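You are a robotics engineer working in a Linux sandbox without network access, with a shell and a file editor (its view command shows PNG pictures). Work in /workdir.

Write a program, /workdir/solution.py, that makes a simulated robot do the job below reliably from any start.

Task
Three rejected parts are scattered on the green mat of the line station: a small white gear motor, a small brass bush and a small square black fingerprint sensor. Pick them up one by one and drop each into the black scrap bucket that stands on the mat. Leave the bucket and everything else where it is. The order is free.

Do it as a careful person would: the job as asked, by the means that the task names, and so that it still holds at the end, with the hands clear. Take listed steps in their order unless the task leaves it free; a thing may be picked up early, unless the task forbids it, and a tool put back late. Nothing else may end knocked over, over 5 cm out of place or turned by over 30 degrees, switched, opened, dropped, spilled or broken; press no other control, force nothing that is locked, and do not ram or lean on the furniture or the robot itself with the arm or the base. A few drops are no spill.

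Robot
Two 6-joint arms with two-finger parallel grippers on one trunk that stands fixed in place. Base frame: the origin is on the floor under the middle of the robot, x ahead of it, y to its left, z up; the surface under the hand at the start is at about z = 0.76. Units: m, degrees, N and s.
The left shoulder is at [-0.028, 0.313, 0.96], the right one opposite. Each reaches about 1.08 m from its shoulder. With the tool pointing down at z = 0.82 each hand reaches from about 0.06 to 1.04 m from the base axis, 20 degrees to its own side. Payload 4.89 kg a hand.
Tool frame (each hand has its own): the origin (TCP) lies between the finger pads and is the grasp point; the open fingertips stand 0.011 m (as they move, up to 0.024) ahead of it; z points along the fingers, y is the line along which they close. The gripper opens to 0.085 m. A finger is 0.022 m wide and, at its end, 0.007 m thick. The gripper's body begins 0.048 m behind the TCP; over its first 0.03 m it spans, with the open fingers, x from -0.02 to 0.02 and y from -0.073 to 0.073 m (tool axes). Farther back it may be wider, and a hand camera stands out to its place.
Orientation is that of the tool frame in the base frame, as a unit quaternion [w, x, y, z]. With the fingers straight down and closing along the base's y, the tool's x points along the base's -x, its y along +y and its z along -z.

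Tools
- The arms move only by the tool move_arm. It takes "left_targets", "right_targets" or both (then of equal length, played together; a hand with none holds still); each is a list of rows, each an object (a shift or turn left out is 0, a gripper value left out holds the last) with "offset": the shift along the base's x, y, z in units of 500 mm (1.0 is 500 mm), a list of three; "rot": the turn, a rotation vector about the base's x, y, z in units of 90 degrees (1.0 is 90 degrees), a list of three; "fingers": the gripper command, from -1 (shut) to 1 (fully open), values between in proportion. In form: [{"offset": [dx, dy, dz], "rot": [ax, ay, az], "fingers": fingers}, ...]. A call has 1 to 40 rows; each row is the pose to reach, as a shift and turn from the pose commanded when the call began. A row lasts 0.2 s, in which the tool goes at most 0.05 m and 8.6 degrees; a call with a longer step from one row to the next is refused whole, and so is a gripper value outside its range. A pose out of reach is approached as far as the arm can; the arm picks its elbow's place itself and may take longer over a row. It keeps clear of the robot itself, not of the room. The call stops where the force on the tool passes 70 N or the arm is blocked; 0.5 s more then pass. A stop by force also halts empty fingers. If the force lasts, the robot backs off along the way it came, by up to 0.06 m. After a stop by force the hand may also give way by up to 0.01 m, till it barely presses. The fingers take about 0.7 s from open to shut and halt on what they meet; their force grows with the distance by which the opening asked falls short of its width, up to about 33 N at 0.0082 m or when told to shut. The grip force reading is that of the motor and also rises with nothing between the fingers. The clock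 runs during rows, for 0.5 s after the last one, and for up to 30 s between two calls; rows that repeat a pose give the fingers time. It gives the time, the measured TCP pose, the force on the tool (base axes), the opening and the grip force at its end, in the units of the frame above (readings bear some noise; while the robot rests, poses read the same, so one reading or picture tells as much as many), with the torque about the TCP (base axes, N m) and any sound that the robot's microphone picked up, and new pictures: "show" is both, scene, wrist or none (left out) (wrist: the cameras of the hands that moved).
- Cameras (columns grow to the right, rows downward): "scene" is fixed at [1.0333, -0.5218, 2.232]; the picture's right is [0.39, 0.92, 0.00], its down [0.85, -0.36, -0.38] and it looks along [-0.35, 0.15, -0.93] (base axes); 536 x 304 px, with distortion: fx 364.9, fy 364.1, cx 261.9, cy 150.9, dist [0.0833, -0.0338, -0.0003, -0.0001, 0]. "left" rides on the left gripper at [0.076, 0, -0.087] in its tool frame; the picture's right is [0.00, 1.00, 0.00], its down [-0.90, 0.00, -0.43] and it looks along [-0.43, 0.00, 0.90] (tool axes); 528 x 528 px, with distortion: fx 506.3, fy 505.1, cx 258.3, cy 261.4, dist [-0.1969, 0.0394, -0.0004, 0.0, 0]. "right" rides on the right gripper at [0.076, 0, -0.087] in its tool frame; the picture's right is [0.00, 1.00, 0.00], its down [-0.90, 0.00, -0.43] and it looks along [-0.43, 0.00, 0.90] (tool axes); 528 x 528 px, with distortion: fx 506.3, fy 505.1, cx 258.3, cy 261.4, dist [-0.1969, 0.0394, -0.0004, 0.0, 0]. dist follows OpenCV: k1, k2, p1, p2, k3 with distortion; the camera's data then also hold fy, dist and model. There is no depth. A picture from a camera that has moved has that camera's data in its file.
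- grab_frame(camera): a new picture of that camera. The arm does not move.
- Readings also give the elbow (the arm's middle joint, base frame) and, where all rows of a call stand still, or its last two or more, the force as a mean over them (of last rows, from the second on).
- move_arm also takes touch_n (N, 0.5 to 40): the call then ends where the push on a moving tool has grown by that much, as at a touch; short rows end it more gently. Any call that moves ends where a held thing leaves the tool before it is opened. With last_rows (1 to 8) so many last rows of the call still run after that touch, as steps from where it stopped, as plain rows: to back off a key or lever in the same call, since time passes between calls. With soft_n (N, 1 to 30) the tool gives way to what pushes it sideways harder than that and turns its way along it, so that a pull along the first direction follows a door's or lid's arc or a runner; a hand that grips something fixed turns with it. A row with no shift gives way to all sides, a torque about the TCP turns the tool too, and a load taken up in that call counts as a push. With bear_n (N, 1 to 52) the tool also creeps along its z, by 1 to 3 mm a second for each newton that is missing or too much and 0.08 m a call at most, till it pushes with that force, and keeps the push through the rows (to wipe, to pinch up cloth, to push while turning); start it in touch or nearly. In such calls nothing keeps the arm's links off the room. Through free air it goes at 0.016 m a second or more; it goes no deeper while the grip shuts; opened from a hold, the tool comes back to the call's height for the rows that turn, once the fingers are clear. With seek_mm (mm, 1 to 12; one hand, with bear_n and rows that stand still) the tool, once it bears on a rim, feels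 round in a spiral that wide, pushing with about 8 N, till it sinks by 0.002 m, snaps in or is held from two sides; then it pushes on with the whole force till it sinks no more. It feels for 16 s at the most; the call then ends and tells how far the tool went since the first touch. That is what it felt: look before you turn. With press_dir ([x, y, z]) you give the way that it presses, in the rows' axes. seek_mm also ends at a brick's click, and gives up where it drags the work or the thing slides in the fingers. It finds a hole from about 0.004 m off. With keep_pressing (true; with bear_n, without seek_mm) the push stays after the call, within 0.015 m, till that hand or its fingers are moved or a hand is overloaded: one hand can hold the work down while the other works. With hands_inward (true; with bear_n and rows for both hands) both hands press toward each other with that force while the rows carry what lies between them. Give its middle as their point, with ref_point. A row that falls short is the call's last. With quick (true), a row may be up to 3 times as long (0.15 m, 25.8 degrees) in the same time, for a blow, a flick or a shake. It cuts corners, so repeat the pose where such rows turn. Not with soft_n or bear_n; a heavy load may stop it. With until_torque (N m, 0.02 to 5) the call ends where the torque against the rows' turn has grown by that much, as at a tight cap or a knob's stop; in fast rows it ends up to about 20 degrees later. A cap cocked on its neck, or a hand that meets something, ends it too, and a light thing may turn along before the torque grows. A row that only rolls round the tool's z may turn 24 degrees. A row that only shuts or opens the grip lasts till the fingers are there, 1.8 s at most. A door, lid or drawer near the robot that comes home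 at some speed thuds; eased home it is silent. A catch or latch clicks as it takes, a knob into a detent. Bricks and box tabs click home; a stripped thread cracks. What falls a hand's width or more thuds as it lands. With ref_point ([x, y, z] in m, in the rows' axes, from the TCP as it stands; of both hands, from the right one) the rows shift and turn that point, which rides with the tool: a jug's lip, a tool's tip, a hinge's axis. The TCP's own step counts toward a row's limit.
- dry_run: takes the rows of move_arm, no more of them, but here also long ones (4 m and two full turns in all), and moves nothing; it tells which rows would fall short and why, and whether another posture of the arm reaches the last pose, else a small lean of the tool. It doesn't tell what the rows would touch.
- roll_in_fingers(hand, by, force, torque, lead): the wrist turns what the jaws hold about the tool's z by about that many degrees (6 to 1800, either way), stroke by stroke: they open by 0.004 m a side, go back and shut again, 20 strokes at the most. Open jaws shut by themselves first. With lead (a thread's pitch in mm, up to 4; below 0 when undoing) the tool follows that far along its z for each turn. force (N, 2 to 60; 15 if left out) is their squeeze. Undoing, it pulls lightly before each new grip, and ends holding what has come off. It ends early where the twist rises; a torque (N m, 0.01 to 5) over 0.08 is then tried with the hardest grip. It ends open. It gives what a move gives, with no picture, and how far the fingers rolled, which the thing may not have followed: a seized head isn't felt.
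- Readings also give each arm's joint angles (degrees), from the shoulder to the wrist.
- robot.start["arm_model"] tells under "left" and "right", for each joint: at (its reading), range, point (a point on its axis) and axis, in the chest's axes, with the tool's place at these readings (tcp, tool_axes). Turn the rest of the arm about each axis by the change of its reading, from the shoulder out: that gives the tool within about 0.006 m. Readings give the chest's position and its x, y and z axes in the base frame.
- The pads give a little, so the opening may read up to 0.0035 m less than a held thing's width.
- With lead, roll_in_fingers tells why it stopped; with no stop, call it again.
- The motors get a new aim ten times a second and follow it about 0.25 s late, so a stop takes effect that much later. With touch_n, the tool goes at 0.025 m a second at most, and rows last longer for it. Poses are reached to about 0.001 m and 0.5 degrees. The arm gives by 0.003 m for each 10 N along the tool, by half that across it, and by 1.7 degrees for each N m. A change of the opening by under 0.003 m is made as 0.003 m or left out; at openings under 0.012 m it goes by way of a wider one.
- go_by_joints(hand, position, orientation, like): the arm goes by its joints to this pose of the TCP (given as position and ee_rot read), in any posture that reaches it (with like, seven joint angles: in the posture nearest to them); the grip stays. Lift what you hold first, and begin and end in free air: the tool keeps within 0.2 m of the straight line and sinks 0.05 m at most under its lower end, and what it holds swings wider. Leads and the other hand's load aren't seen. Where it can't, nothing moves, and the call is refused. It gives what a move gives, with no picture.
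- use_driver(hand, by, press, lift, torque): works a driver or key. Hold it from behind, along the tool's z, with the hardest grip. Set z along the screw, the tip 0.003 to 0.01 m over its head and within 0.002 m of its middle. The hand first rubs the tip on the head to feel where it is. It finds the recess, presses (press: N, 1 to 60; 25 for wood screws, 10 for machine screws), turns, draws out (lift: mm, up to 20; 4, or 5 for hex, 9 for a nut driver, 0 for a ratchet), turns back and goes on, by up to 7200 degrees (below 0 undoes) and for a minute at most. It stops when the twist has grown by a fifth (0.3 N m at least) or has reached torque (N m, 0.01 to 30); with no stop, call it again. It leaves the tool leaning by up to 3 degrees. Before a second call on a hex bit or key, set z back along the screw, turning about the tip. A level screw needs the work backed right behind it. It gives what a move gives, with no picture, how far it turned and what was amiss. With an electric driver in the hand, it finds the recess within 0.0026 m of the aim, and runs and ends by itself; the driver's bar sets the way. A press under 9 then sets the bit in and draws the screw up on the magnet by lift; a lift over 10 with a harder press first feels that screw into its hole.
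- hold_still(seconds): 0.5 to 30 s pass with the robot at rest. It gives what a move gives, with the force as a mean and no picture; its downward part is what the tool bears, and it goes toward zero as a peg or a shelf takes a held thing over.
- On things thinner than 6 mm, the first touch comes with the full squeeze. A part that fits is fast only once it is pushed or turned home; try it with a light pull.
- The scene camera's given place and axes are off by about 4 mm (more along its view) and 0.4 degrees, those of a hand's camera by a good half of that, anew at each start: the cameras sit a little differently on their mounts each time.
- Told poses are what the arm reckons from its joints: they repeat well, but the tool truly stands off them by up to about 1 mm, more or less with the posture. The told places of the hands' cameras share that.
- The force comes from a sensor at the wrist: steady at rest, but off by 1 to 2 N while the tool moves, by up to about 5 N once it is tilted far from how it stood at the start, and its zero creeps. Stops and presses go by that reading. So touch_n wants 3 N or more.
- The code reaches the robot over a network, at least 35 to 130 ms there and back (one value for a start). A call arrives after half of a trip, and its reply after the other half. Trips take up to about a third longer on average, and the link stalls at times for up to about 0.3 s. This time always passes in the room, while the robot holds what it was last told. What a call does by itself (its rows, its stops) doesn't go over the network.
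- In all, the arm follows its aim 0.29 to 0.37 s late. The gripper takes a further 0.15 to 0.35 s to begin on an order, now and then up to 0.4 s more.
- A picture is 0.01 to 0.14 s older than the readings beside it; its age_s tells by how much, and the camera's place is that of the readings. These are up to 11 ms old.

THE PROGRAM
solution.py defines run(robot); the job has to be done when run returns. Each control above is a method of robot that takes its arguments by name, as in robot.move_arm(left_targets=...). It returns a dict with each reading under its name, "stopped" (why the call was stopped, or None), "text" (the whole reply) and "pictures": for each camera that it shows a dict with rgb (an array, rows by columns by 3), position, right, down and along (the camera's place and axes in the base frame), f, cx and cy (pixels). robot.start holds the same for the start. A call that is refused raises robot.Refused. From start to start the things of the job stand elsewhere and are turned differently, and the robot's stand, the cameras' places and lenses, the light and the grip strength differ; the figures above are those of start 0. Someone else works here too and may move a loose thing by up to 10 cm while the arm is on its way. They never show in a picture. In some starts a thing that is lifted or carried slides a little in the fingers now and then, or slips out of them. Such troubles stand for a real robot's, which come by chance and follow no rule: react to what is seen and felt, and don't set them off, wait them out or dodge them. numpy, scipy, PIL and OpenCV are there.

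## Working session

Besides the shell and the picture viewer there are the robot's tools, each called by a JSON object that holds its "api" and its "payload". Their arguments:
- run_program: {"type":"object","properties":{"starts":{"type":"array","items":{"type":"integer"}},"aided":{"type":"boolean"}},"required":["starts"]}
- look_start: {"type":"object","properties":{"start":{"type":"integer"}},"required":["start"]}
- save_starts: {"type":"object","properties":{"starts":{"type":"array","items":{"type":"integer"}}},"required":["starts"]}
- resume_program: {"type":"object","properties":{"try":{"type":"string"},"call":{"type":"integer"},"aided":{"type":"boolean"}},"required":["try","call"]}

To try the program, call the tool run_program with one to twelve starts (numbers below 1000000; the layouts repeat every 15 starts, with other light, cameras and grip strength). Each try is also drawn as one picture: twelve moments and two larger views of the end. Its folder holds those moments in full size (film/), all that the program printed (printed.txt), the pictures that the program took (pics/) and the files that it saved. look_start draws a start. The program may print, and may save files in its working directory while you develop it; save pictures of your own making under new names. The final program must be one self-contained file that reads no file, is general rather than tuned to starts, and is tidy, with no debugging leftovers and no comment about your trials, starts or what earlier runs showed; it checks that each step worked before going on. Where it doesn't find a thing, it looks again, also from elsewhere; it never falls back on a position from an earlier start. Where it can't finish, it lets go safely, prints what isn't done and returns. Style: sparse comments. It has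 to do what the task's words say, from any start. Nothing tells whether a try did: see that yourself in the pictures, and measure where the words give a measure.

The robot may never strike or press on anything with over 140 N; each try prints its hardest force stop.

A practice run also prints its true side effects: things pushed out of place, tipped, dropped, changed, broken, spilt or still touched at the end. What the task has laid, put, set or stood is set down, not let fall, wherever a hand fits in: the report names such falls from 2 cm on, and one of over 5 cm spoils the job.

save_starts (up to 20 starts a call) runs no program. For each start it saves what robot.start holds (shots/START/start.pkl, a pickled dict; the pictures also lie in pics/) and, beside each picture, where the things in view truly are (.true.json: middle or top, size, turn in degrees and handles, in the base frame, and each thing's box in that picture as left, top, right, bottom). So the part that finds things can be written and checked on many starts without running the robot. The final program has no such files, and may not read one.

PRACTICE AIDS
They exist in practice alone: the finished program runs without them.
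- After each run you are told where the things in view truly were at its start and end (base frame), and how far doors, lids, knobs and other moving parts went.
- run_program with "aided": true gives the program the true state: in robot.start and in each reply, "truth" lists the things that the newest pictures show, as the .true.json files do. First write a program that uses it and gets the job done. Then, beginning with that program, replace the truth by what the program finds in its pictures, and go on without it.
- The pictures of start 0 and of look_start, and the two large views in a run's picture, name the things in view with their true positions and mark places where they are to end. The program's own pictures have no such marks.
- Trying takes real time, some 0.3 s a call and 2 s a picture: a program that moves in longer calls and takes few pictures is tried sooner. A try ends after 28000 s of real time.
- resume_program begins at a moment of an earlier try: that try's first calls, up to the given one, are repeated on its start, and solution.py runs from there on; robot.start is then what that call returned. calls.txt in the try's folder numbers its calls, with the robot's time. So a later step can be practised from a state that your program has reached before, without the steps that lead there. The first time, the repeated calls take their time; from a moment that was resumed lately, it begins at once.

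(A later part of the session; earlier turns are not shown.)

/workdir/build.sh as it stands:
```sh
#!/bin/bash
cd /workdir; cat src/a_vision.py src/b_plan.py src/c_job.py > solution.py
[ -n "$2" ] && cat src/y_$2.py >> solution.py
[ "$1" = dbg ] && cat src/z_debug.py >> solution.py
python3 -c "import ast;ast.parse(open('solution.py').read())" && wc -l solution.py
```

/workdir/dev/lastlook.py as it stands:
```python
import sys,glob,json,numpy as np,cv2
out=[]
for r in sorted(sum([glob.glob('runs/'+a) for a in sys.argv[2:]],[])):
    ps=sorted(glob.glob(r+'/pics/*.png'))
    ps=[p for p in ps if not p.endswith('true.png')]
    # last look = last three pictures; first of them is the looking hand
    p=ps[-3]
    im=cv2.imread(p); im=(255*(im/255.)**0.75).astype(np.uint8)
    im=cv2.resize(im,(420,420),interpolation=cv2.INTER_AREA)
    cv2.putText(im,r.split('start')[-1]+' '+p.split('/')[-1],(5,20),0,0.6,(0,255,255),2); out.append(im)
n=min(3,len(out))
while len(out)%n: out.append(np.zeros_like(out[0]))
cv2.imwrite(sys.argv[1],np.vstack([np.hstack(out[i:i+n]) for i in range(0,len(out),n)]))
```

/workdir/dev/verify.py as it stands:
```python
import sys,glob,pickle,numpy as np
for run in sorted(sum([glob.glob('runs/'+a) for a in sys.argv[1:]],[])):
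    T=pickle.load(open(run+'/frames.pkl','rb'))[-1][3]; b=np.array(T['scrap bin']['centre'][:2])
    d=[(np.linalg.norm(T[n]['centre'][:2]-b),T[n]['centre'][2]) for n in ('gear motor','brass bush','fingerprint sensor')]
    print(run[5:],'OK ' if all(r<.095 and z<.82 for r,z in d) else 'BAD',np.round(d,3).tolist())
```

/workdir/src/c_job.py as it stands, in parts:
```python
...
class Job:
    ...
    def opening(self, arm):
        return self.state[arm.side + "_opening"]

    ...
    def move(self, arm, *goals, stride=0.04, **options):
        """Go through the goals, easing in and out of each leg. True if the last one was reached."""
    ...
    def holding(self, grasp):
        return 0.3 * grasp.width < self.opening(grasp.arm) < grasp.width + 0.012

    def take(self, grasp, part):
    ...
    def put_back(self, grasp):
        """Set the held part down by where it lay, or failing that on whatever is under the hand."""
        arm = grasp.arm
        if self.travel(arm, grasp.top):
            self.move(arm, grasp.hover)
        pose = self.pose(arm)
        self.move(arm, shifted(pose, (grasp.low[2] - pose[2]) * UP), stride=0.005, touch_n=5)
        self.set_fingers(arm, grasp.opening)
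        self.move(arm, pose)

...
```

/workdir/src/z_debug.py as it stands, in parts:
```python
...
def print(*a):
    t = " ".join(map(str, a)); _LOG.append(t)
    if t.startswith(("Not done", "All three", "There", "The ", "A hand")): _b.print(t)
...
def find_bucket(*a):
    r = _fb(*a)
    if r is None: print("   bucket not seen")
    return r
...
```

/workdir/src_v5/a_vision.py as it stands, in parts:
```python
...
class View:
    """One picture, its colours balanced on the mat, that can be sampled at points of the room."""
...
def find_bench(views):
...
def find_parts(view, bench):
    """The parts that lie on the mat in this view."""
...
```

```bash
cd /workdir && python3 dev/verify.py '024_*'; grep -H STOP runs/024_*/log.txt | grep -v "as much as" | cut -c1-260; echo; grep -nE -B14 -A10 "STOP" runs/024_start153/log.txt | grep -v "as much as" | awk '/STOP/{f=1} {a[NR]=$0} END{}' ; n=$(grep -n STOP runs/024_start153/log.txt | grep -v "as much as" | head -1 | cut -d: -f1); sed -n "$((n-14)),$((n+14))p" runs/024_start153/log.txt | cut -c1-300
```

```text
024_start151 OK  [[0.056, 0.775], [0.037, 0.772], [0.047, 0.77]]
024_start152 OK  [[0.036, 0.775], [0.072, 0.775], [0.073, 0.77]]
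024_start153 OK  [[0.03, 0.78], [0.063, 0.775], [0.08, 0.77]]
024_start155 OK  [[0.018, 0.775], [0.073, 0.775], [0.077, 0.776]]
024_start156 OK  [[0.056, 0.775], [0.083, 0.775], [0.005, 0.77]]
024_start157 OK  [[0.065, 0.78], [0.004, 0.772], [0.067, 0.77]]
024_start158 OK  [[0.054, 0.775], [0.041, 0.775], [0.074, 0.776]]
024_start162 OK  [[0.053, 0.775], [0.084, 0.775], [0.037, 0.776]]
024_start163 OK  [[0.068, 0.775], [0.083, 0.775], [0.049, 0.77]]
024_start164 OK  [[0.037, 0.775], [0.062, 0.772], [0.082, 0.77]]
024_start3002 OK  [[0.016, 0.78], [0.079, 0.775], [0.068, 0.776]]
024_start3003 OK  [[0.047, 0.775], [0.05, 0.775], [0.049, 0.77]]
runs/024_start153/log.txt: t=130.1 move_arm right rows=11 [0.5805, -0.1981, 0.8674] open=0.0183 F=[-0.4, 1.1, 0.7]  STOP stopped in row 11 (right hand): the held thing left the tool; the commanded pose is now the measured one
runs/024_start156/log.txt: t=138.4 move_arm right rows=12 [0.5068, -0.0859, 1.1127] open=0.0 F=[0.2, -0.3, 0.1] {'heard': 'thud'} STOP stopped in row 10 (right hand): the held thing left the tool; the commanded pose is now the measured one
runs/024_start157/log.txt: t=33.1 move_arm right rows=12 [0.5085, -0.6491, 1.1254] open=0.0 F=[-0.1, -0.2, -0.1] {'heard': 'thud'} STOP stopped in row 12 (right hand): the held thing left the tool; the commanded pose is now the measured one
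runs/024_start164/log.txt: t=99.9 move_arm right rows=12 [0.5117, -0.0558, 0.9976] open=0.0 F=[0.4, 0.5, -0.4] {'heard': 'thud'} STOP stopped in row 6 (right hand): the held thing left the tool; the commanded pose is now the measured one
runs/024_start3002/log.txt: t=28.0 move_arm right rows=12 [0.4927, -0.7397, 0.8818] open=0.0 F=[0.0, 0.4, -0.1]  STOP stopped in row 12 (right hand): the held thing left the tool; the commanded pose is now the measured one

 t=113.0 move_arm right rows=10 [0.585, -0.197, 1.125] open=0.0853 F=[-0.6, 0.9, 1.1]  
look() -> #42 bucket [ 0.621 -0.461] err [-1.  1.]
note() -> gear motor [ 0.611 -0.263] err [-0.  0.] a114 c0
plan(gear motor) -> right [ 0.603 -0.246  0.783] yaw 114 lean [ 0. 32.] w 0.032
 t=116.4 move_arm right rows=10 [0.5815, -0.198, 0.8672] open=0.0853 F=[-0.7, 1.1, 0.9]  
look() -> #45 bucket [ 0.621 -0.461] err [-1.  1.]
note() -> gear motor [ 0.61  -0.263] err [-1. -0.] a114 c0
plan(gear motor) -> right [ 0.602 -0.246  0.783] yaw 114 lean [-0. 32.] w 0.032
 t=118.8 move_arm right rows=1 [0.5815, -0.198, 0.8674] open=0.0539 F=[-0.7, 1.0, 0.8]  
 t=120.9 move_arm right rows=7 [0.5954, -0.2311, 0.8102] open=0.0539 F=[-0.5, 1.2, 1.2]  
 t=124.5 move_arm right rows=16 [0.6025, -0.2456, 0.783] open=0.0539 F=[-0.8, 0.9, 1.5]  STOP stopped in row 14 (right hand): the force on the tool changed by as much as was asked; the commanded pose now 
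 t=125.6 move_arm right rows=2 [0.6027, -0.2455, 0.7873] open=0.0539 F=[-0.7, 1.3, 0.8]  
 t=127.5 move_arm right rows=1 [0.6026, -0.2457, 0.7878] open=0.0319 F=[-0.6, 0.8, 0.7]  
take() -> True
 t=130.1 move_arm right rows=11 [0.5805, -0.1981, 0.8674] open=0.0183 F=[-0.4, 1.1, 0.7]  STOP stopped in row 11 (right hand): the held thing left the tool; the commanded pose is now the measured one
   TRUTH t=130.1 gear motor [0.61, -0.263, 0.771] -> [0.591, -0.219, 0.771] tilt 0
lift() -> False
 t=133.1 move_arm right rows=11 [0.5808, -0.1978, 1.1257] open=0.0 F=[-0.8, 1.3, 0.9]  
 t=135.8 move_arm right rows=10 [0.5808, -0.1981, 0.8667] open=0.0 F=[-0.6, 1.1, 1.2]  
 t=139.4 move_arm right rows=20 [0.581, -0.198, 0.8081] open=0.0 F=[-0.6, 0.4, 1.0]  STOP stopped in row 15 (right hand): the force on the tool changed by as much as was asked; the commanded pose now 
 t=141.2 move_arm right rows=1 [0.5809, -0.198, 0.8078] open=0.0545 F=[-0.8, 0.9, 1.1]  
 t=142.9 move_arm right rows=5 [0.5807, -0.198, 0.8666] open=0.0545 F=[-0.5, 0.6, 0.7]  
put_back() -> None
fetch(gear motor) -> False
 t=148.7 move_arm right rows=24 [0.5951, -0.207, 1.1253] open=0.0853 F=[-0.7, 0.9, 0.6]  
 t=152.2 move_arm right rows=14 [0.6073, -0.213, 1.1248] open=0.0853 F=[-0.1, 0.6, 0.0]  
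look() -> #49 bucket [ 0.621 -0.462] err [-1.  0.]
note() -> gear motor [ 0.591 -0.221] err [-0. -2.] a116 c0
search(gear motor) -> True
```

```bash
cd /workdir && python3 - <<'E'
p='src/c_job.py'; s=open(p).read()
def rep(a,b):
    global s
    assert s.count(a)==1,a; s=s.replace(a,b)
rep('''        return 0.3 * grasp.width < self.opening(grasp.arm) < grasp.width + 0.012
''','''        slipped = "left the tool" in (self.state["stopped"] or "")
        return not slipped and 0.3 * grasp.width < self.opening(grasp.arm) < grasp.width + 0.012
''')
rep('''            self.move(arm, grasp.hover)
        pose = self.pose(arm)
''','''            self.move(arm, grasp.hover)
        if not self.holding(grasp):
            return
        pose = self.pose(arm)
''')
open(p,'w').write(s)
E
./build.sh; awk 'length>120' solution.py; sed -n '/def holding/,$p' solution.py
```

```text
939 solution.py
    def holding(self, grasp):
        slipped = "left the tool" in (self.state["stopped"] or "")
        return not slipped and 0.3 * grasp.width < self.opening(grasp.arm) < grasp.width + 0.012

    def take(self, grasp, part):
        """Feel down to the mat round the part and grip it."""
        arm = grasp.arm
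        self.set_fingers(arm, grasp.opening)
        if not self.move(arm, grasp.hover, backed(grasp.low, 0.032), stride=0.025):
            return False
        spot = part.xy + grid(-0.014, 0.014, -0.014, 0.014, 0.001)
        if self.photograph(arm.side).sample(spot, PART_Z).green.mean() > 0.96:
            print(f"The {part.name} no longer lies where it was seen.")
            return False
        self.move(arm, backed(grasp.low, -0.006), stride=0.003, touch_n=4)
        pose = self.pose(arm)
        if abs(pose[2] - grasp.low[2]) > 0.007:
            return False
        swing = max(0, tip_depth(pose, grasp.width) - tip_depth(pose, grasp.opening))
        self.move(arm, shifted(pose, (swing + 0.002) * UP))
        self.set_fingers(arm, 0)
        return self.holding(grasp)

    def lift(self, grasp):
        """Raise the part above the bucket's rim."""
        arm = grasp.arm
        off, clear, top = plan_rise(self.room, grasp, self.obstacle(arm))
        if self.move(arm, off, clear, stride=0.02):
            return self.holding(grasp) and self.move(arm, top, stride=0.03)
        if not self.holding(grasp):
            self.move(arm, clear, stride=0.02)
        return False

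    def carry(self, grasp):
        """Bring the part into the bucket's mouth."""
        arm = grasp.arm
        for _ in range(4):
            aim = self.room.bucket
            goal = plan_drop(self.room, arm, raised(self.pose(arm)), self.obstacle(arm))[0]
            if goal is None or not self.holding(grasp):
                return False
            if self.travel(arm, raised(goal), stride=0.03) and self.holding(grasp):
                self.look(arm)
                if np.linalg.norm(self.room.bucket - aim) < 0.015 and self.move(arm, goal, stride=0.02, touch_n=8):
                    return True
        return False

    def put_back(self, grasp):
        """Set the held part down by where it lay, or failing that on whatever is under the hand."""
        arm = grasp.arm
        if self.travel(arm, grasp.top):
            self.move(arm, grasp.hover)
        if not self.holding(grasp):
            return
        pose = self.pose(arm)
        self.move(arm, shifted(pose, (grasp.low[2] - pose[2]) * UP), stride=0.005, touch_n=5)
        self.set_fingers(arm, grasp.opening)
        self.move(arm, pose)

    def deliver(self, grasp, name):
        """Drop the held part into the bucket. True once it is seen or heard to be there."""
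        arm = grasp.arm
        lifted = self.lift(grasp)
        place = self.pose(arm)[:2]
        arrived = lifted and self.carry(grasp)
        if not self.holding(grasp):
            print(f"The {name} slipped out of the fingers.")
            # A slip stops a move; without a stop, the part fell before the crossing began.
            if arrived or self.state["stopped"]:
                place = self.pose(arm)[:2]
            self.last_place[name] = place
            return np.linalg.norm(place - self.room.bucket) < RIM_RADIUS / 2 and self.new_scrap()
        if not arrived:
            self.put_back(grasp)
            return False
        self.set_fingers(arm, FULL_OPENING)
        landed = "thud" in self.state["text"]
        return self.new_scrap() or landed

    def fetch(self, name):
        """One try at getting the part into the bucket."""
        grasp = self.approach(name)
        part = self.seen.pop(name)
        if grasp is None:
            self.last_place.pop(name, None)
            return False
        self.last_place[name] = part.xy
        if not self.take(grasp, part):
            print(f"The fingers did not get hold of the {name}.")
            self.set_fingers(grasp.arm, grasp.opening)
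            self.move(grasp.arm, grasp.hover, stride=0.02)
        elif self.deliver(grasp, name):
            return True
        self.misses.append(grasp)
        return False

    def clear_away(self, name):
        for _ in range(7):
            if name not in self.seen and not self.search(name):
                return name in self.last_place and self.new_scrap()
            if self.fetch(name):
                return True
        return False

    def work(self):
        if not self.survey():
            print("Not done: the bench and its scrap bucket were not found.")
            return
        for _ in range(3):
            self.todo = [name for name in self.todo if not self.clear_away(name)]
        if not all([self.park(arm) for arm in self.arms]):
            print("A hand could not be brought to its rest.")
        print("Not done: " + ", ".join(self.todo) if self.todo else "All three parts are in the scrap bucket.")


def run(robot):
    Job(robot).work()
```

```bash
cd /workdir && cp solution.py solution_v6_clean.py && grep -cE "pickle|truth|_lose|_stress|open\(" solution.py; md5sum solution.py
```

```text
0
c76a2dcd008cdeb0e3b8b4a2701fb057  solution.py
```

{"api": "run_program", "payload": {"starts": [4005,4006,4007,4008,4009,4010,4011,4012,4013,4014,4015,4016]}}

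```text
start 4005: the program ran to its end; ended at 134 s after 85 calls; force stops 0; side effects: none; picture: runs/025_start4005/film.png
truly, at the start (base frame, m): gear motor middle [0.573, -0.024, 0.771], turned 173.0 degrees; scrap bin middle [0.786, -0.401, 0.895], turned 80.0 degrees; brass bush middle [0.471, -0.403, 0.768], turned -132.0 degrees; fingerprint sensor middle [0.605, -0.629, 0.766], turned -73.0 degrees
truly, at the end (base frame, m): gear motor middle [0.731, -0.389, 0.775], turned -85.0 degrees; scrap bin middle [0.786, -0.401, 0.895], turned 80.0 degrees; brass bush middle [0.784, -0.347, 0.772], turned 148.0 degrees; fingerprint sensor middle [0.784, -0.452, 0.77], turned -61.0 degrees
All three parts are in the scrap bucket.

start 4006: the program ran to its end; ended at 162 s after 105 calls; force stops 0; side effects: none; picture: runs/025_start4006/film.png
truly, at the start (base frame, m): gear motor middle [0.499, 0.0, 0.771], turned 92.0 degrees; scrap bin middle [0.494, -0.28, 0.895], turned -85.0 degrees; brass bush middle [0.332, -0.132, 0.768], turned -121.0 degrees; fingerprint sensor middle [0.391, -0.466, 0.766], turned -141.0 degrees
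truly, at the end (base frame, m): gear motor middle [0.481, -0.311, 0.775], turned -66.0 degrees; scrap bin middle [0.494, -0.28, 0.895], turned -85.0 degrees; brass bush middle [0.427, -0.236, 0.775], turned -60.0 degrees; fingerprint sensor middle [0.556, -0.24, 0.77], turned 75.0 degrees
The fingerprint sensor no longer lies where it was seen.
The fingers did not get hold of the fingerprint sensor.
All three parts are in the scrap bucket.

start 4007: the program ran to its end; ended at 132 s after 85 calls; force stops 0; side effects: none; picture: runs/025_start4007/film.png
truly, at the start (base frame, m): gear motor middle [0.369, -0.08, 0.771], turned -117.0 degrees; scrap bin middle [0.467, -0.379, 0.895], turned -8.0 degrees; brass bush middle [0.354, -0.175, 0.768], turned 115.0 degrees; fingerprint sensor middle [0.443, -0.737, 0.766], turned 147.0 degrees
truly, at the end (base frame, m): gear motor middle [0.508, -0.393, 0.775], turned 11.0 degrees; scrap bin middle [0.467, -0.379, 0.895], turned -7.0 degrees; brass bush middle [0.472, -0.402, 0.772], turned -83.0 degrees; fingerprint sensor middle [0.47, -0.44, 0.776], turned -67.0 degrees
All three parts are in the scrap bucket.

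start 4008: the program ran to its end; ended at 150 s after 104 calls; force stops 0; side effects: none; picture: runs/025_start4008/film.png
truly, at the start (base frame, m): gear motor middle [0.524, -0.278, 0.771], turned -157.0 degrees; scrap bin middle [0.622, -0.462, 0.895], turned -94.0 degrees; brass bush middle [0.35, -0.33, 0.768], turned -19.0 degrees; fingerprint sensor middle [0.424, -0.741, 0.766], turned 119.0 degrees
truly, at the end (base frame, m): gear motor middle [0.606, -0.48, 0.78], turned 97.0 degrees; scrap bin middle [0.622, -0.462, 0.895], turned -94.0 degrees; brass bush middle [0.681, -0.449, 0.775], turned 137.0 degrees; fingerprint sensor middle [0.562, -0.468, 0.77], turned 70.0 degrees
The gear motor no longer lies where it was seen.
The fingers did not get hold of the gear motor.
All three parts are in the scrap bucket.

start 4009: the program ran to its end; ended at 154 s after 102 calls; force stops 0; side effects: none; picture: runs/025_start4009/film.png
truly, at the start (base frame, m): gear motor middle [0.436, -0.212, 0.771], turned -151.0 degrees; scrap bin middle [0.642, -0.493, 0.895], turned -176.0 degrees; brass bush middle [0.642, -0.255, 0.768], turned 142.0 degrees; fingerprint sensor middle [0.367, -0.728, 0.766], turned 62.0 degrees
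truly, at the end (base frame, m): gear motor middle [0.576, -0.493, 0.78], turned 32.0 degrees; scrap bin middle [0.642, -0.493, 0.895], turned -176.0 degrees; brass bush middle [0.615, -0.546, 0.775], turned -107.0 degrees; fingerprint sensor middle [0.717, -0.483, 0.77], turned 45.0 degrees
The fingerprint sensor no longer lies where it was seen.
The fingers did not get hold of the fingerprint sensor.
All three parts are in the scrap bucket.

start 4010: the program ran to its end; ended at 139 s after 87 calls; force stops 0; side effects: none; picture: runs/025_start4010/film.png
truly, at the start (base frame, m): gear motor middle [0.768, -0.216, 0.771], turned -38.0 degrees; scrap bin middle [0.549, -0.38, 0.895], turned 97.0 degrees; brass bush middle [0.429, -0.165, 0.768], turned 116.0 degrees; fingerprint sensor middle [0.434, -0.648, 0.766], turned 88.0 degrees
truly, at the end (base frame, m): scrap bin middle [0.549, -0.38, 0.895], turned 97.0 degrees
All three parts are in the scrap bucket.

start 4011: the program ran to its end; ended at 135 s after 85 calls; force stops 0; side effects: none; picture: runs/025_start4011/film.png
truly, at the start (base frame, m): gear motor middle [0.389, -0.1, 0.771], turned 177.0 degrees; scrap bin middle [0.613, -0.403, 0.895], turned 96.0 degrees; brass bush middle [0.384, -0.191, 0.768], turned -15.0 degrees; fingerprint sensor middle [0.353, -0.888, 0.766], turned -127.0 degrees
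truly, at the end (base frame, m): gear motor middle [0.601, -0.439, 0.775], turned -145.0 degrees; scrap bin middle [0.613, -0.403, 0.895], turned 96.0 degrees; brass bush middle [0.662, -0.447, 0.772], turned -15.0 degrees; fingerprint sensor middle [0.565, -0.38, 0.77], turned -74.0 degrees
All three parts are in the scrap bucket.

start 4012: the program ran to its end; ended at 230 s after 151 calls; force stops 0; side effects: none; picture: runs/025_start4012/film.png
truly, at the start (base frame, m): gear motor middle [0.427, -0.01, 0.771], turned -24.0 degrees; scrap bin middle [0.627, -0.453, 0.895], turned 106.0 degrees; brass bush middle [0.495, -0.134, 0.768], turned 39.0 degrees; fingerprint sensor middle [0.35, -0.616, 0.766], turned -80.0 degrees
truly, at the end (base frame, m): gear motor middle [0.682, -0.473, 0.775], turned 80.0 degrees; scrap bin middle [0.627, -0.453, 0.895], turned 106.0 degrees; brass bush middle [0.597, -0.443, 0.772], turned -146.0 degrees; fingerprint sensor middle [0.634, -0.405, 0.776], turned 147.0 degrees
The brass bush slipped out of the fingers.
The gear motor slipped out of the fingers.
The gear motor slipped out of the fingers.
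All three parts are in the scrap bucket.

start 4013: the program ran to its end; ended at 165 s after 108 calls; force stops 0; side effects: none; picture: runs/025_start4013/film.png
truly, at the start (base frame, m): gear motor middle [0.723, -0.47, 0.771], turned -129.0 degrees; scrap bin middle [0.425, -0.535, 0.895], turned -86.0 degrees; brass bush middle [0.454, -0.165, 0.768], turned 9.0 degrees; fingerprint sensor middle [0.594, -0.811, 0.766], turned -113.0 degrees
truly, at the end (base frame, m): gear motor middle [0.39, -0.526, 0.775], turned 172.0 degrees; scrap bin middle [0.425, -0.535, 0.895], turned -86.0 degrees; brass bush middle [0.401, -0.482, 0.775], turned 146.0 degrees; fingerprint sensor middle [0.374, -0.478, 0.77], turned 46.0 degrees
The fingerprint sensor no longer lies where it was seen.
The fingers did not get hold of the fingerprint sensor.
All three parts are in the scrap bucket.

start 4014: the program ran to its end; ended at 134 s after 85 calls; force stops 0; side effects: none; picture: runs/025_start4014/film.png
truly, at the start (base frame, m): gear motor middle [0.562, -0.279, 0.771], turned -79.0 degrees; scrap bin middle [0.671, -0.476, 0.895], turned 70.0 degrees; brass bush middle [0.591, -0.139, 0.768], turned -126.0 degrees; fingerprint sensor middle [0.405, -0.916, 0.766], turned -120.0 degrees
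truly, at the end (base frame, m): gear motor middle [0.665, -0.443, 0.78], turned -85.0 degrees; scrap bin middle [0.671, -0.476, 0.895], turned 70.0 degrees; brass bush middle [0.692, -0.488, 0.772], turned 175.0 degrees; fingerprint sensor middle [0.685, -0.543, 0.77], turned -154.0 degrees
All three parts are in the scrap bucket.

start 4015: the program ran to its end; ended at 161 s after 105 calls; force stops 0; side effects: none; picture: runs/025_start4015/film.png
truly, at the start (base frame, m): gear motor middle [0.565, -0.352, 0.771], turned 42.0 degrees; scrap bin middle [0.755, -0.471, 0.895], turned -171.0 degrees; brass bush middle [0.715, -0.304, 0.768], turned -178.0 degrees; fingerprint sensor middle [0.419, -0.725, 0.766], turned -121.0 degrees
truly, at the end (base frame, m): gear motor middle [0.731, -0.433, 0.775], turned -7.0 degrees; scrap bin middle [0.755, -0.471, 0.895], turned -172.0 degrees; brass bush middle [0.728, -0.493, 0.775], turned 96.0 degrees; fingerprint sensor middle [0.825, -0.494, 0.77], turned 124.0 degrees
The fingerprint sensor slipped out of the fingers.
All three parts are in the scrap bucket.

start 4016: the program ran to its end; ended at 160 s after 104 calls; force stops 0; side effects: none; picture: runs/025_start4016/film.png
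truly, at the start (base frame, m): gear motor middle [0.546, -0.019, 0.771], turned 157.0 degrees; scrap bin middle [0.725, -0.338, 0.895], turned -82.0 degrees; brass bush middle [0.441, -0.114, 0.768], turned -48.0 degrees; fingerprint sensor middle [0.639, -0.721, 0.766], turned 38.0 degrees
truly, at the end (base frame, m): gear motor middle [0.717, -0.271, 0.775], turned 111.0 degrees; scrap bin middle [0.725, -0.338, 0.895], turned -82.0 degrees; brass bush middle [0.741, -0.318, 0.772], turned -58.0 degrees; fingerprint sensor middle [0.736, -0.293, 0.776], turned -22.0 degrees
The fingerprint sensor no longer lies where it was seen.
The fingers did not get hold of the fingerprint sensor.
All three parts are in the scrap bucket.
```

{"api": "run_program", "payload": {"starts": [4017,4018,4019,5011,5012,5013,5015,5016,5017,5018,5023,5024]}}

```text
start 4017: the program ran to its end; ended at 152 s after 102 calls; force stops 0; side effects: none; picture: runs/026_start4017/film.png
truly, at the start (base frame, m): gear motor middle [0.649, -0.16, 0.771], turned -4.0 degrees; scrap bin middle [0.654, -0.483, 0.895], turned -136.0 degrees; brass bush middle [0.414, -0.331, 0.768], turned -98.0 degrees; fingerprint sensor middle [0.441, -0.745, 0.766], turned 130.0 degrees
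truly, at the end (base frame, m): scrap bin middle [0.654, -0.483, 0.895], turned -136.0 degrees
The fingerprint sensor no longer lies where it was seen.
The fingers did not get hold of the fingerprint sensor.
All three parts are in the scrap bucket.

start 4018: the program ran to its end; ended at 152 s after 89 calls; force stops 0; side effects: none; picture: runs/026_start4018/film.png
truly, at the start (base frame, m): gear motor middle [0.377, -0.051, 0.771], turned 15.0 degrees; scrap bin middle [0.509, -0.26, 0.895], turned -69.0 degrees; brass bush middle [0.611, -0.003, 0.768], turned -69.0 degrees; fingerprint sensor middle [0.63, -0.449, 0.766], turned 29.0 degrees
truly, at the end (base frame, m): gear motor middle [0.486, -0.219, 0.78], turned -179.0 degrees; scrap bin middle [0.509, -0.26, 0.895], turned -69.0 degrees; brass bush middle [0.532, -0.321, 0.772], turned 105.0 degrees; fingerprint sensor middle [0.545, -0.285, 0.77], turned 93.0 degrees
All three parts are in the scrap bucket.

start 4019: the program ran to its end; ended at 256 s after 165 calls; force stops 1, the hardest at 86 N; side effects: none; picture: runs/026_start4019/film.png
truly, at the start (base frame, m): gear motor middle [0.405, -0.182, 0.771], turned 9.0 degrees; scrap bin middle [0.541, -0.441, 0.895], turned -91.0 degrees; brass bush middle [0.466, -0.052, 0.768], turned -160.0 degrees; fingerprint sensor middle [0.392, -0.524, 0.766], turned -84.0 degrees
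truly, at the end (base frame, m): gear motor middle [0.496, -0.47, 0.78], turned 120.0 degrees; scrap bin middle [0.522, -0.498, 0.895], turned -95.0 degrees; brass bush middle [0.535, -0.534, 0.775], turned 21.0 degrees; fingerprint sensor middle [0.514, -0.426, 0.77], turned 175.0 degrees
The brass bush slipped out of the fingers.
The gear motor slipped out of the fingers.
All three parts are in the scrap bucket.

start 5011: the program ran to its end; ended at 199 s after 125 calls; force stops 0; side effects: none; picture: runs/026_start5011/film.png
truly, at the start (base frame, m): gear motor middle [0.499, 0.0, 0.771], turned 92.0 degrees; scrap bin middle [0.494, -0.28, 0.895], turned -85.0 degrees; brass bush middle [0.332, -0.132, 0.768], turned -121.0 degrees; fingerprint sensor middle [0.391, -0.466, 0.766], turned -141.0 degrees
truly, at the end (base frame, m): gear motor middle [0.47, -0.261, 0.775], turned 106.0 degrees; scrap bin middle [0.495, -0.281, 0.895], turned -85.0 degrees
The gear motor slipped out of the fingers.
The gear motor slipped out of the fingers.
All three parts are in the scrap bucket.

start 5012: the program ran to its end; ended at 507 s after 339 calls; force stops 0; side effects: none; picture: runs/026_start5012/film.png
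truly, at the start (base frame, m): gear motor middle [0.369, -0.081, 0.771], turned -117.0 degrees; scrap bin middle [0.467, -0.379, 0.895], turned -8.0 degrees; brass bush middle [0.354, -0.175, 0.768], turned 114.0 degrees; fingerprint sensor middle [0.443, -0.737, 0.766], turned 147.0 degrees
truly, at the end (base frame, m): gear motor middle [0.452, -0.358, 0.78], turned -3.0 degrees; scrap bin middle [0.467, -0.379, 0.895], turned -7.0 degrees; brass bush middle [0.482, -0.336, 0.772], turned -139.0 degrees; fingerprint sensor middle [0.463, -0.41, 0.77], turned -161.0 degrees
The fingerprint sensor slipped out of the fingers.
The gear motor slipped out of the fingers.
The gear motor slipped out of the fingers.
The gear motor slipped out of the fingers.
The gear motor slipped out of the fingers.
The gear motor slipped out of the fingers.
The gear motor slipped out of the fingers.
The gear motor slipped out of the fingers.
The gear motor slipped out of the fingers.
All three parts are in the scrap bucket.

start 5013: the program ran to its end; ended at 126 s after 85 calls; force stops 0; side effects: none; picture: runs/026_start5013/film.png
truly, at the start (base frame, m): gear motor middle [0.524, -0.278, 0.771], turned -157.0 degrees; scrap bin middle [0.622, -0.462, 0.895], turned -94.0 degrees; brass bush middle [0.35, -0.33, 0.768], turned -19.0 degrees; fingerprint sensor middle [0.424, -0.741, 0.766], turned 119.0 degrees
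truly, at the end (base frame, m): gear motor middle [0.592, -0.487, 0.775], turned -155.0 degrees; scrap bin middle [0.622, -0.462, 0.895], turned -94.0 degrees; brass bush middle [0.683, -0.477, 0.775], turned -20.0 degrees; fingerprint sensor middle [0.626, -0.38, 0.776], turned 96.0 degrees
All three parts are in the scrap bucket.

start 5015: the program ran to its end; ended at 181 s after 109 calls; force stops 0; side effects: none; picture: runs/026_start5015/film.png
truly, at the start (base frame, m): gear motor middle [0.768, -0.216, 0.771], turned -38.0 degrees; scrap bin middle [0.549, -0.38, 0.895], turned 97.0 degrees; brass bush middle [0.429, -0.165, 0.768], turned 116.0 degrees; fingerprint sensor middle [0.434, -0.648, 0.766], turned 88.0 degrees
truly, at the end (base frame, m): gear motor middle [0.569, -0.381, 0.78], turned 106.0 degrees; scrap bin middle [0.549, -0.381, 0.895], turned 97.0 degrees; brass bush middle [0.551, -0.403, 0.775], turned -55.0 degrees; fingerprint sensor middle [0.585, -0.335, 0.77], turned 36.0 degrees
The gear motor slipped out of the fingers.
All three parts are in the scrap bucket.

start 5016: the program ran to its end; ended at 139 s after 85 calls; force stops 0; side effects: none; picture: runs/026_start5016/film.png
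truly, at the start (base frame, m): gear motor middle [0.389, -0.1, 0.771], turned 177.0 degrees; scrap bin middle [0.613, -0.403, 0.895], turned 96.0 degrees; brass bush middle [0.384, -0.191, 0.768], turned -15.0 degrees; fingerprint sensor middle [0.353, -0.888, 0.766], turned -126.0 degrees
truly, at the end (base frame, m): gear motor middle [0.612, -0.438, 0.775], turned -163.0 degrees; scrap bin middle [0.613, -0.403, 0.895], turned 96.0 degrees; fingerprint sensor middle [0.657, -0.404, 0.77], turned -152.0 degrees
All three parts are in the scrap bucket.

start 5017: the program ran to its end; ended at 207 s after 141 calls; force stops 0; side effects: none; picture: runs/026_start5017/film.png
truly, at the start (base frame, m): gear motor middle [0.427, -0.01, 0.771], turned -24.0 degrees; scrap bin middle [0.627, -0.453, 0.895], turned 106.0 degrees; brass bush middle [0.495, -0.134, 0.768], turned 40.0 degrees; fingerprint sensor middle [0.35, -0.616, 0.766], turned -80.0 degrees
truly, at the end (base frame, m): gear motor middle [0.646, -0.403, 0.775], turned 71.0 degrees; scrap bin middle [0.627, -0.453, 0.895], turned 106.0 degrees
The fingerprint sensor no longer lies where it was seen.
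The fingers did not get hold of the fingerprint sensor.
The gear motor slipped out of the fingers.
The gear motor slipped out of the fingers.
All three parts are in the scrap bucket.

start 5018: the program ran to its end; ended at 130 s after 85 calls; force stops 0; side effects: none; picture: runs/026_start5018/film.png
truly, at the start (base frame, m): gear motor middle [0.723, -0.47, 0.771], turned -129.0 degrees; scrap bin middle [0.425, -0.535, 0.895], turned -86.0 degrees; brass bush middle [0.454, -0.165, 0.768], turned 9.0 degrees; fingerprint sensor middle [0.594, -0.811, 0.766], turned -113.0 degrees
truly, at the end (base frame, m): gear motor middle [0.413, -0.598, 0.775], turned -93.0 degrees; scrap bin middle [0.425, -0.535, 0.895], turned -86.0 degrees; brass bush middle [0.477, -0.564, 0.772], turned 77.0 degrees; fingerprint sensor middle [0.388, -0.499, 0.77], turned -54.0 degrees
All three parts are in the scrap bucket.

start 5023: the program ran to its end; ended at 166 s after 110 calls; force stops 0; side effects: none; picture: runs/026_start5023/film.png
truly, at the start (base frame, m): gear motor middle [0.377, -0.051, 0.771], turned 15.0 degrees; scrap bin middle [0.509, -0.26, 0.895], turned -69.0 degrees; brass bush middle [0.611, -0.003, 0.768], turned -69.0 degrees; fingerprint sensor middle [0.63, -0.449, 0.766], turned 29.0 degrees
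truly, at the end (base frame, m): gear motor middle [0.493, -0.291, 0.775], turned 177.0 degrees; scrap bin middle [0.509, -0.259, 0.895], turned -69.0 degrees; brass bush middle [0.461, -0.307, 0.775], turned -48.0 degrees; fingerprint sensor middle [0.557, -0.271, 0.77], turned 119.0 degrees
The brass bush no longer lies where it was seen.
The fingers did not get hold of the brass bush.
All three parts are in the scrap bucket.

start 5024: the program ran to its end; ended at 164 s after 106 calls; force stops 0; side effects: none; picture: runs/026_start5024/film.png
truly, at the start (base frame, m): gear motor middle [0.405, -0.182, 0.771], turned 9.0 degrees; scrap bin middle [0.541, -0.441, 0.895], turned -91.0 degrees; brass bush middle [0.466, -0.052, 0.768], turned -160.0 degrees; fingerprint sensor middle [0.392, -0.524, 0.766], turned -84.0 degrees
truly, at the end (base frame, m): gear motor middle [0.56, -0.492, 0.775], turned 108.0 degrees; scrap bin middle [0.541, -0.441, 0.895], turned -91.0 degrees; brass bush middle [0.543, -0.403, 0.772], turned 101.0 degrees; fingerprint sensor middle [0.515, -0.482, 0.77], turned -96.0 degrees
The gear motor no longer lies where it was seen.
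The fingers did not get hold of the gear motor.
All three parts are in the scrap bucket.
```

```bash
cd /workdir; md5sum solution.py; python3 dev/lastlook.py dev/last026.png '025_start4010' '026_start4017' '026_start5011' '026_start5016' '026_start5017' '026_start4019'; grep -v grab runs/026_start4019/calls.txt | tr '\n' ';'; echo; ls runs/026_start4019 runs/026_start4019/film; cat runs/026_start4019/printed.txt
```

```text
c76a2dcd008cdeb0e3b8b4a2701fb057  solution.py
1 1.9 s move_arm;2 3.5 s move_arm;6 8.6 s move_arm;7 11.8 s move_arm;11 15.2 s move_arm;12 18.5 s move_arm;16 25.7 s move_arm;17 29.3 s move_arm;18 30.3 s move_arm;22 37.0 s move_arm;26 46.5 s move_arm;27 48.9 s move_arm;31 54.7 s move_arm;35 59.9 s move_arm;39 65.6 s move_arm;43 70.7 s move_arm;47 76.9 s move_arm;51 80.9 s move_arm;52 84.2 s move_arm;56 87.1 s move_arm;60 90.3 s move_arm;64 93.6 s move_arm;68 101.7 s move_arm;69 102.9 s move_arm;73 109.2 s move_arm;77 113.6 s move_arm;78 115.6 s move_arm;80 119.1 s move_arm;81 120.1 s move_arm;82 121.4 s move_arm;83 124.2 s move_arm;84 127.5 s move_arm;85 130.1 s move_arm;89 137.0 s move_arm;90 138.6 s move_arm;91 143.5 s move_arm;92 144.9 s move_arm;96 149.3 s move_arm;100 152.5 s move_arm;104 154.5 s move_arm;105 156.5 s move_arm;107 160.1 s move_arm;108 161.2 s move_arm;109 163.2 s move_arm;110 166.2 s move_arm;111 169.2 s move_arm;112 173.7 s move_arm;116 179.8 s move_arm;117 184.9 s move_arm;121 188.9 s move_arm;122 190.3 s move_arm;126 193.5 s move_arm;130 195.6 s move_arm;131 197.6 s move_arm;133 201.3 s move_arm;134 202.3 s move_arm;135 204.1 s move_arm;136 206.6 s move_arm;137 208.4 s move_arm;138 213.9 s move_arm;139 217.0 s move_arm;143 220.1 s move_arm;147 222.0 s move_arm;148 224.1 s move_arm;150 227.6 s move_arm;151 228.6 s move_arm;152 230.7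 s move_arm;153 233.7 s move_arm;154 236.7 s move_arm;155 240.2 s move_arm;159 247.1 s move_arm;160 248.7 s move_arm;161 252.3 s move_arm;165 255.9 s move_arm;
runs/026_start4019:
calls.txt
film
film.png
pics
printed.txt
solution.py

runs/026_start4019/film:
00_0s.png
01_26s.png
02_46s.png
03_66s.png
04_77s.png
05_94s.png
06_109s.png
07_149s.png
08_174s.png
09_217s.png
10_234s.png
11_256s.png
The brass bush slipped out of the fingers.
The gear motor slipped out of the fingers.
All three parts are in the scrap bucket.
```

View /workdir/runs/026_start4019/film.png

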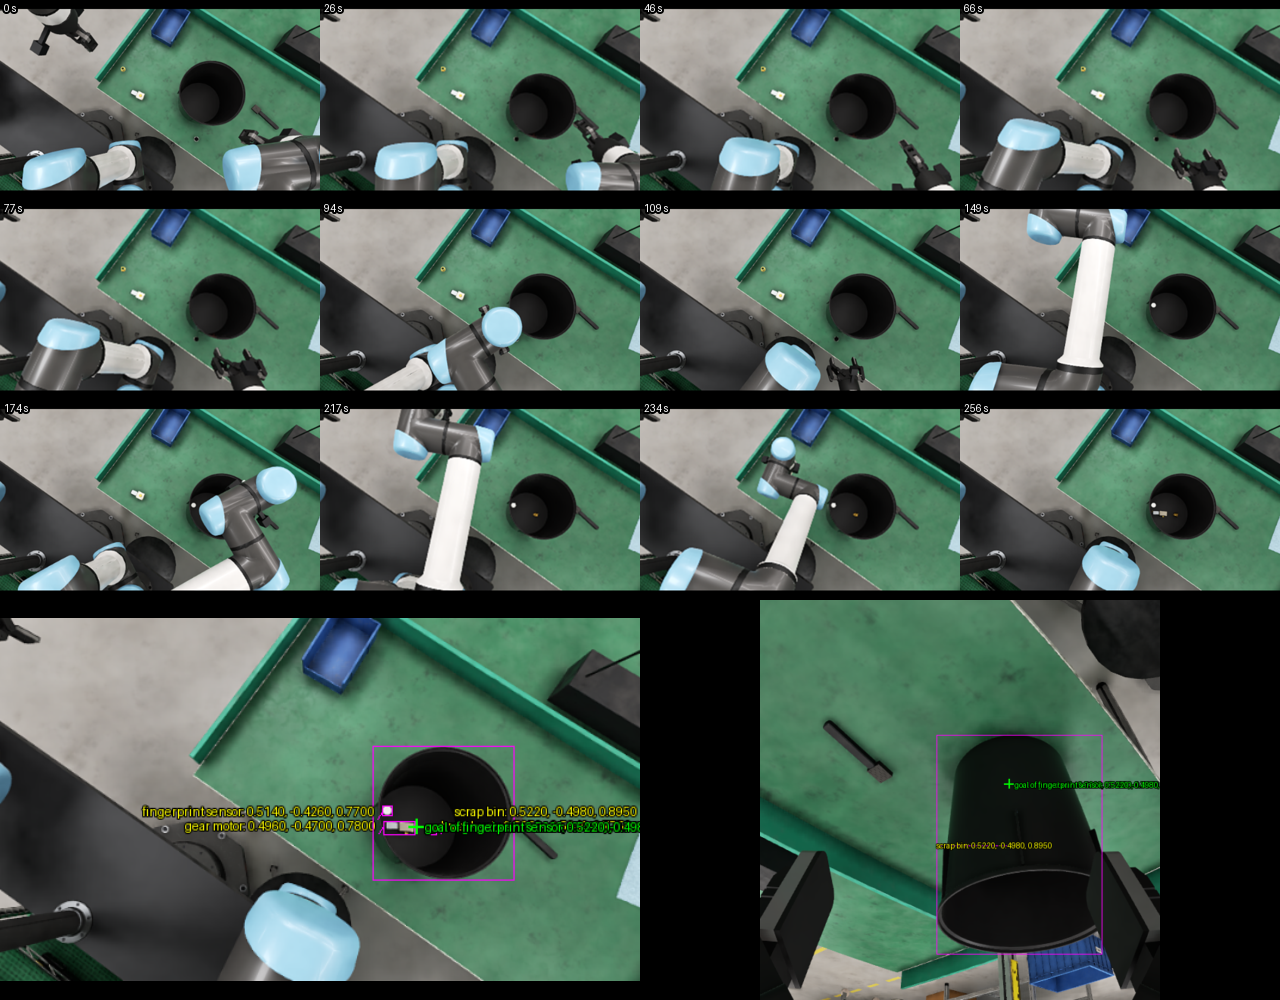

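View /workdir/dev/last026.png

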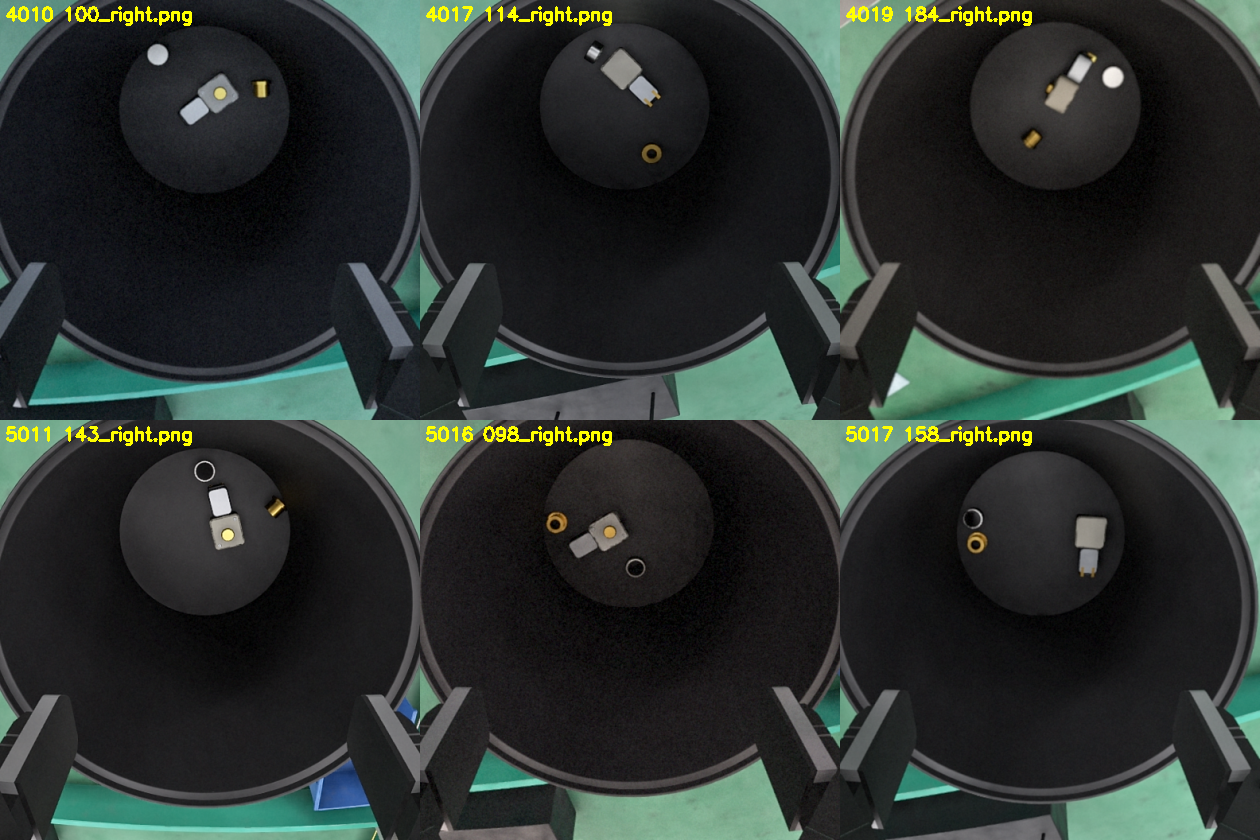

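```bash
cd /workdir && python3 - <<'E'
import glob,json,cv2,numpy as np
exec(open('solution_v6_clean.py').read())
def view(p):
    j=json.load(open(p[:-3]+'json')); j['rgb']=cv2.imread(p)[...,::-1]; c=p.split('_')[-1][:-4]
    return View({'pictures':{c:j}},c)
ps=sorted(glob.glob('runs/026_start4019/pics/*.png'))
print([p.split('/')[-1] for p in ps[:12]])
bench=find_bench([view(p) for p in ps[:6] if 'scene' not in p]); print(bench.origin)
for i,p in enumerate(ps):
    if 'scene' in p and i>3:
        V=[view(q) for q in ps[i-2:i+1]]; v=V[0]; R=v.axes; z=0.9*R[2]-0.43*R[1]; x=np.cross(R[0],z); tcp=v.position-0.076*x+0.087*z
        b=find_bucket(V,bench)
        print(ps[i-2].split('/')[-1],'tcp',tcp.round(3),'z',z.round(2),'yaw',round(np.degrees(np.arctan2(-x[1],-x[0]))),'bucket',None if b is None else b.round(3),[(q.name[:5],q.xy.round(3)) for q in find_parts(v,bench)])
E
cat > solution.py <<'E'
def run(robot):
    s=robot.start
    print(s["time_s"], s["right_position"], s["right_ee_rot"], s["right_joint angles"], s["right_ft_force"], "STOP:", s.get("stopped"))
E
```

```text
['000_left.png', '000_right.png', '000_scene.png', '003_left.png', '004_right.png', '005_scene.png', '009_right.png', '010_left.png', '011_scene.png', '015_right.png', '016_left.png', '017_scene.png']
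[ 0.32698755 -0.00285358]
003_left.png tcp [ 0.359 -0.1    1.26 ] z [-0.  0. -1.] yaw 0 bucket [ 0.538 -0.44 ] [('gear ', array([ 0.408, -0.185])), ('brass', array([ 0.468, -0.055]))]
009_right.png tcp [ 0.459 -0.63   1.126] z [ 0.07  0.26 -0.96] yaw 75 bucket [ 0.541 -0.446] [('finge', array([ 0.39 , -0.527]))]
015_right.png tcp [ 0.541 -0.652  1.157] z [-0.01 -0.   -1.  ] yaw 90 bucket [ 0.52  -0.503] [('finge', array([ 0.391, -0.527]))]
022_right.png tcp [ 0.436 -0.614  1.125] z [ 0.54  0.54 -0.64] yaw -135 bucket [ 0.526 -0.497] [('finge', array([ 0.397, -0.523]))]
027_right.png tcp [ 0.328 -0.591  0.847] z [ 0.54  0.54 -0.64] yaw -135 bucket [ 0.523 -0.506] [('finge', array([ 0.395, -0.526]))]
033_right.png tcp [ 0.457 -0.704  1.125] z [ 0.39  0.39 -0.83] yaw 27 bucket [ 0.52  -0.509] []
038_right.png tcp [ 0.39  -0.585  1.125] z [ 0.49  0.43 -0.75] yaw 27 bucket [ 0.52  -0.497] []
043_right.png tcp [ 0.457 -0.704  1.125] z [ 0.39  0.38 -0.84] yaw 28 bucket [ 0.52 -0.5 ] []
048_right.png tcp [ 0.389 -0.585  1.126] z [ 0.49  0.43 -0.76] yaw 26 bucket [ 0.52  -0.497] []
052_right.png tcp [ 0.457 -0.704  1.125] z [ 0.39  0.38 -0.84] yaw 27 bucket [ 0.52  -0.506] []
058_right.png tcp [ 0.389 -0.585  1.125] z [ 0.49  0.43 -0.75] yaw 27 bucket [ 0.52  -0.497] []
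064_right.png tcp [ 0.702 -0.605  1.155] z [-0. -0. -1.] yaw -164 bucket [ 0.523 -0.506] []
068_right.png tcp [ 0.701 -0.395  1.156] z [ 0. -0. -1.] yaw -150 bucket [ 0.52  -0.509] []
072_right.png tcp [ 0.521 -0.29   1.155] z [ 0.  0. -1.] yaw -90 bucket [ 0.52  -0.509] []
076_right.png tcp [ 0.338 -0.395  1.155] z [-0.  0. -1.] yaw -30 bucket [ 0.52 -0.5 ] [('finge', array([ 0.391, -0.52 ]))]
082_right.png tcp [ 0.43  -0.601  1.125] z [ 0.6   0.49 -0.63] yaw -155 bucket [ 0.526 -0.497] [('finge', array([ 0.397, -0.524]))]
087_right.png tcp [ 0.328 -0.582  0.849] z [ 0.6   0.49 -0.63] yaw -155 bucket [ 0.526 -0.5  ] [('finge', array([ 0.395, -0.526]))]
101_right.png tcp [ 0.523 -0.5    1.125] z [ 0.01 -0.   -1.  ] yaw -150 bucket [ 0.52  -0.509] []
109_right.png tcp [ 0.505 -0.495  1.125] z [-0.   -0.01 -1.  ] yaw -27 bucket [ 0.52  -0.509] []
113_right.png tcp [ 0.513 -0.031  1.125] z [-0.01 -0.   -1.  ] yaw 75 bucket [ 0.52  -0.509] [('brass', array([ 0.464, -0.054]))]
117_right.png tcp [ 0.464 -0.055  0.883] z [ 0. -0. -1.] yaw 75 bucket [ 0.523 -0.503] [('brass', array([ 0.464, -0.053]))]
131_right.png tcp [ 0.521 -0.504  1.126] z [-0.  0. -1.] yaw 75 bucket [ 0.52  -0.509] []
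137_right.png tcp [ 0.503 -0.497  1.125] z [ 0.  0. -1.] yaw -27 bucket [ 0.52  -0.509] []
142_right.png tcp [ 0.518 -0.172  1.125] z [ 0.   -0.01 -1.  ] yaw 101 bucket [ 0.52  -0.509] [('gear ', array([ 0.403, -0.184]))]
146_right.png tcp [ 0.405 -0.196  0.88 ] z [-0.    0.01 -1.  ] yaw 99 bucket [ 0.52  -0.506] [('gear ', array([ 0.404, -0.185]))]
161_right.png tcp [ 0.496 -0.071  1.125] z [-0. -0. -1.] yaw -86 bucket [ 0.52  -0.509] [('gear ', array([ 0.444, -0.162]))]
165_right.png tcp [ 0.447 -0.173  0.881] z [-0.01  0.   -1.  ] yaw -71 bucket [ 0.52 -0.5 ] [('gear ', array([ 0.443, -0.163]))]
178_right.png tcp [ 0.52  -0.504  1.124] z [-0.  0. -1.] yaw -71 bucket [ 0.52  -0.509] [('finge', array([ 0.573, -0.931]))]
184_right.png tcp [ 0.501 -0.497  1.124] z [-0.  0. -1.] yaw -27 bucket [ 0.52  -0.509] []
```

{"api": "resume_program", "payload": {"try": "026_start4019", "call": 11}}

```text
start 4019: the program ran to its end; ended at 15 s after 0 calls; force stops 1, the hardest at 86 N; side effects: scrap bin is still touched; picture: runs/027_start4019/film.png
truly, at the start (base frame, m): gear motor middle [0.405, -0.182, 0.771], turned 9.0 degrees; scrap bin middle [0.541, -0.441, 0.895], turned -91.0 degrees; brass bush middle [0.466, -0.052, 0.768], turned -160.0 degrees; fingerprint sensor middle [0.392, -0.524, 0.766], turned -84.0 degrees
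truly, at the end (base frame, m): gear motor middle [0.405, -0.182, 0.771], turned 9.0 degrees; scrap bin middle [0.513, -0.492, 0.895], turned -101.0 degrees; brass bush middle [0.466, -0.052, 0.768], turned -160.0 degrees; fingerprint sensor middle [0.392, -0.524, 0.766], turned -84.0 degrees; antistatic brush middle [0.658, -0.728, 0.766], turned 80.0 degrees
15.2 [0.4011, -0.5818, 0.9443] [0.131, -0.6, 0.788, 0.049] [-56.5, -12.7, 0.0, 131.0, 111.6, 75.4, -131.9] [-0.8, 0.1, 6.2] STOP: stopped in row 9 (right hand): the force on the tool passed its limit at 86 N (the readings are from after the stop); the commanded pose is now the measured one
```

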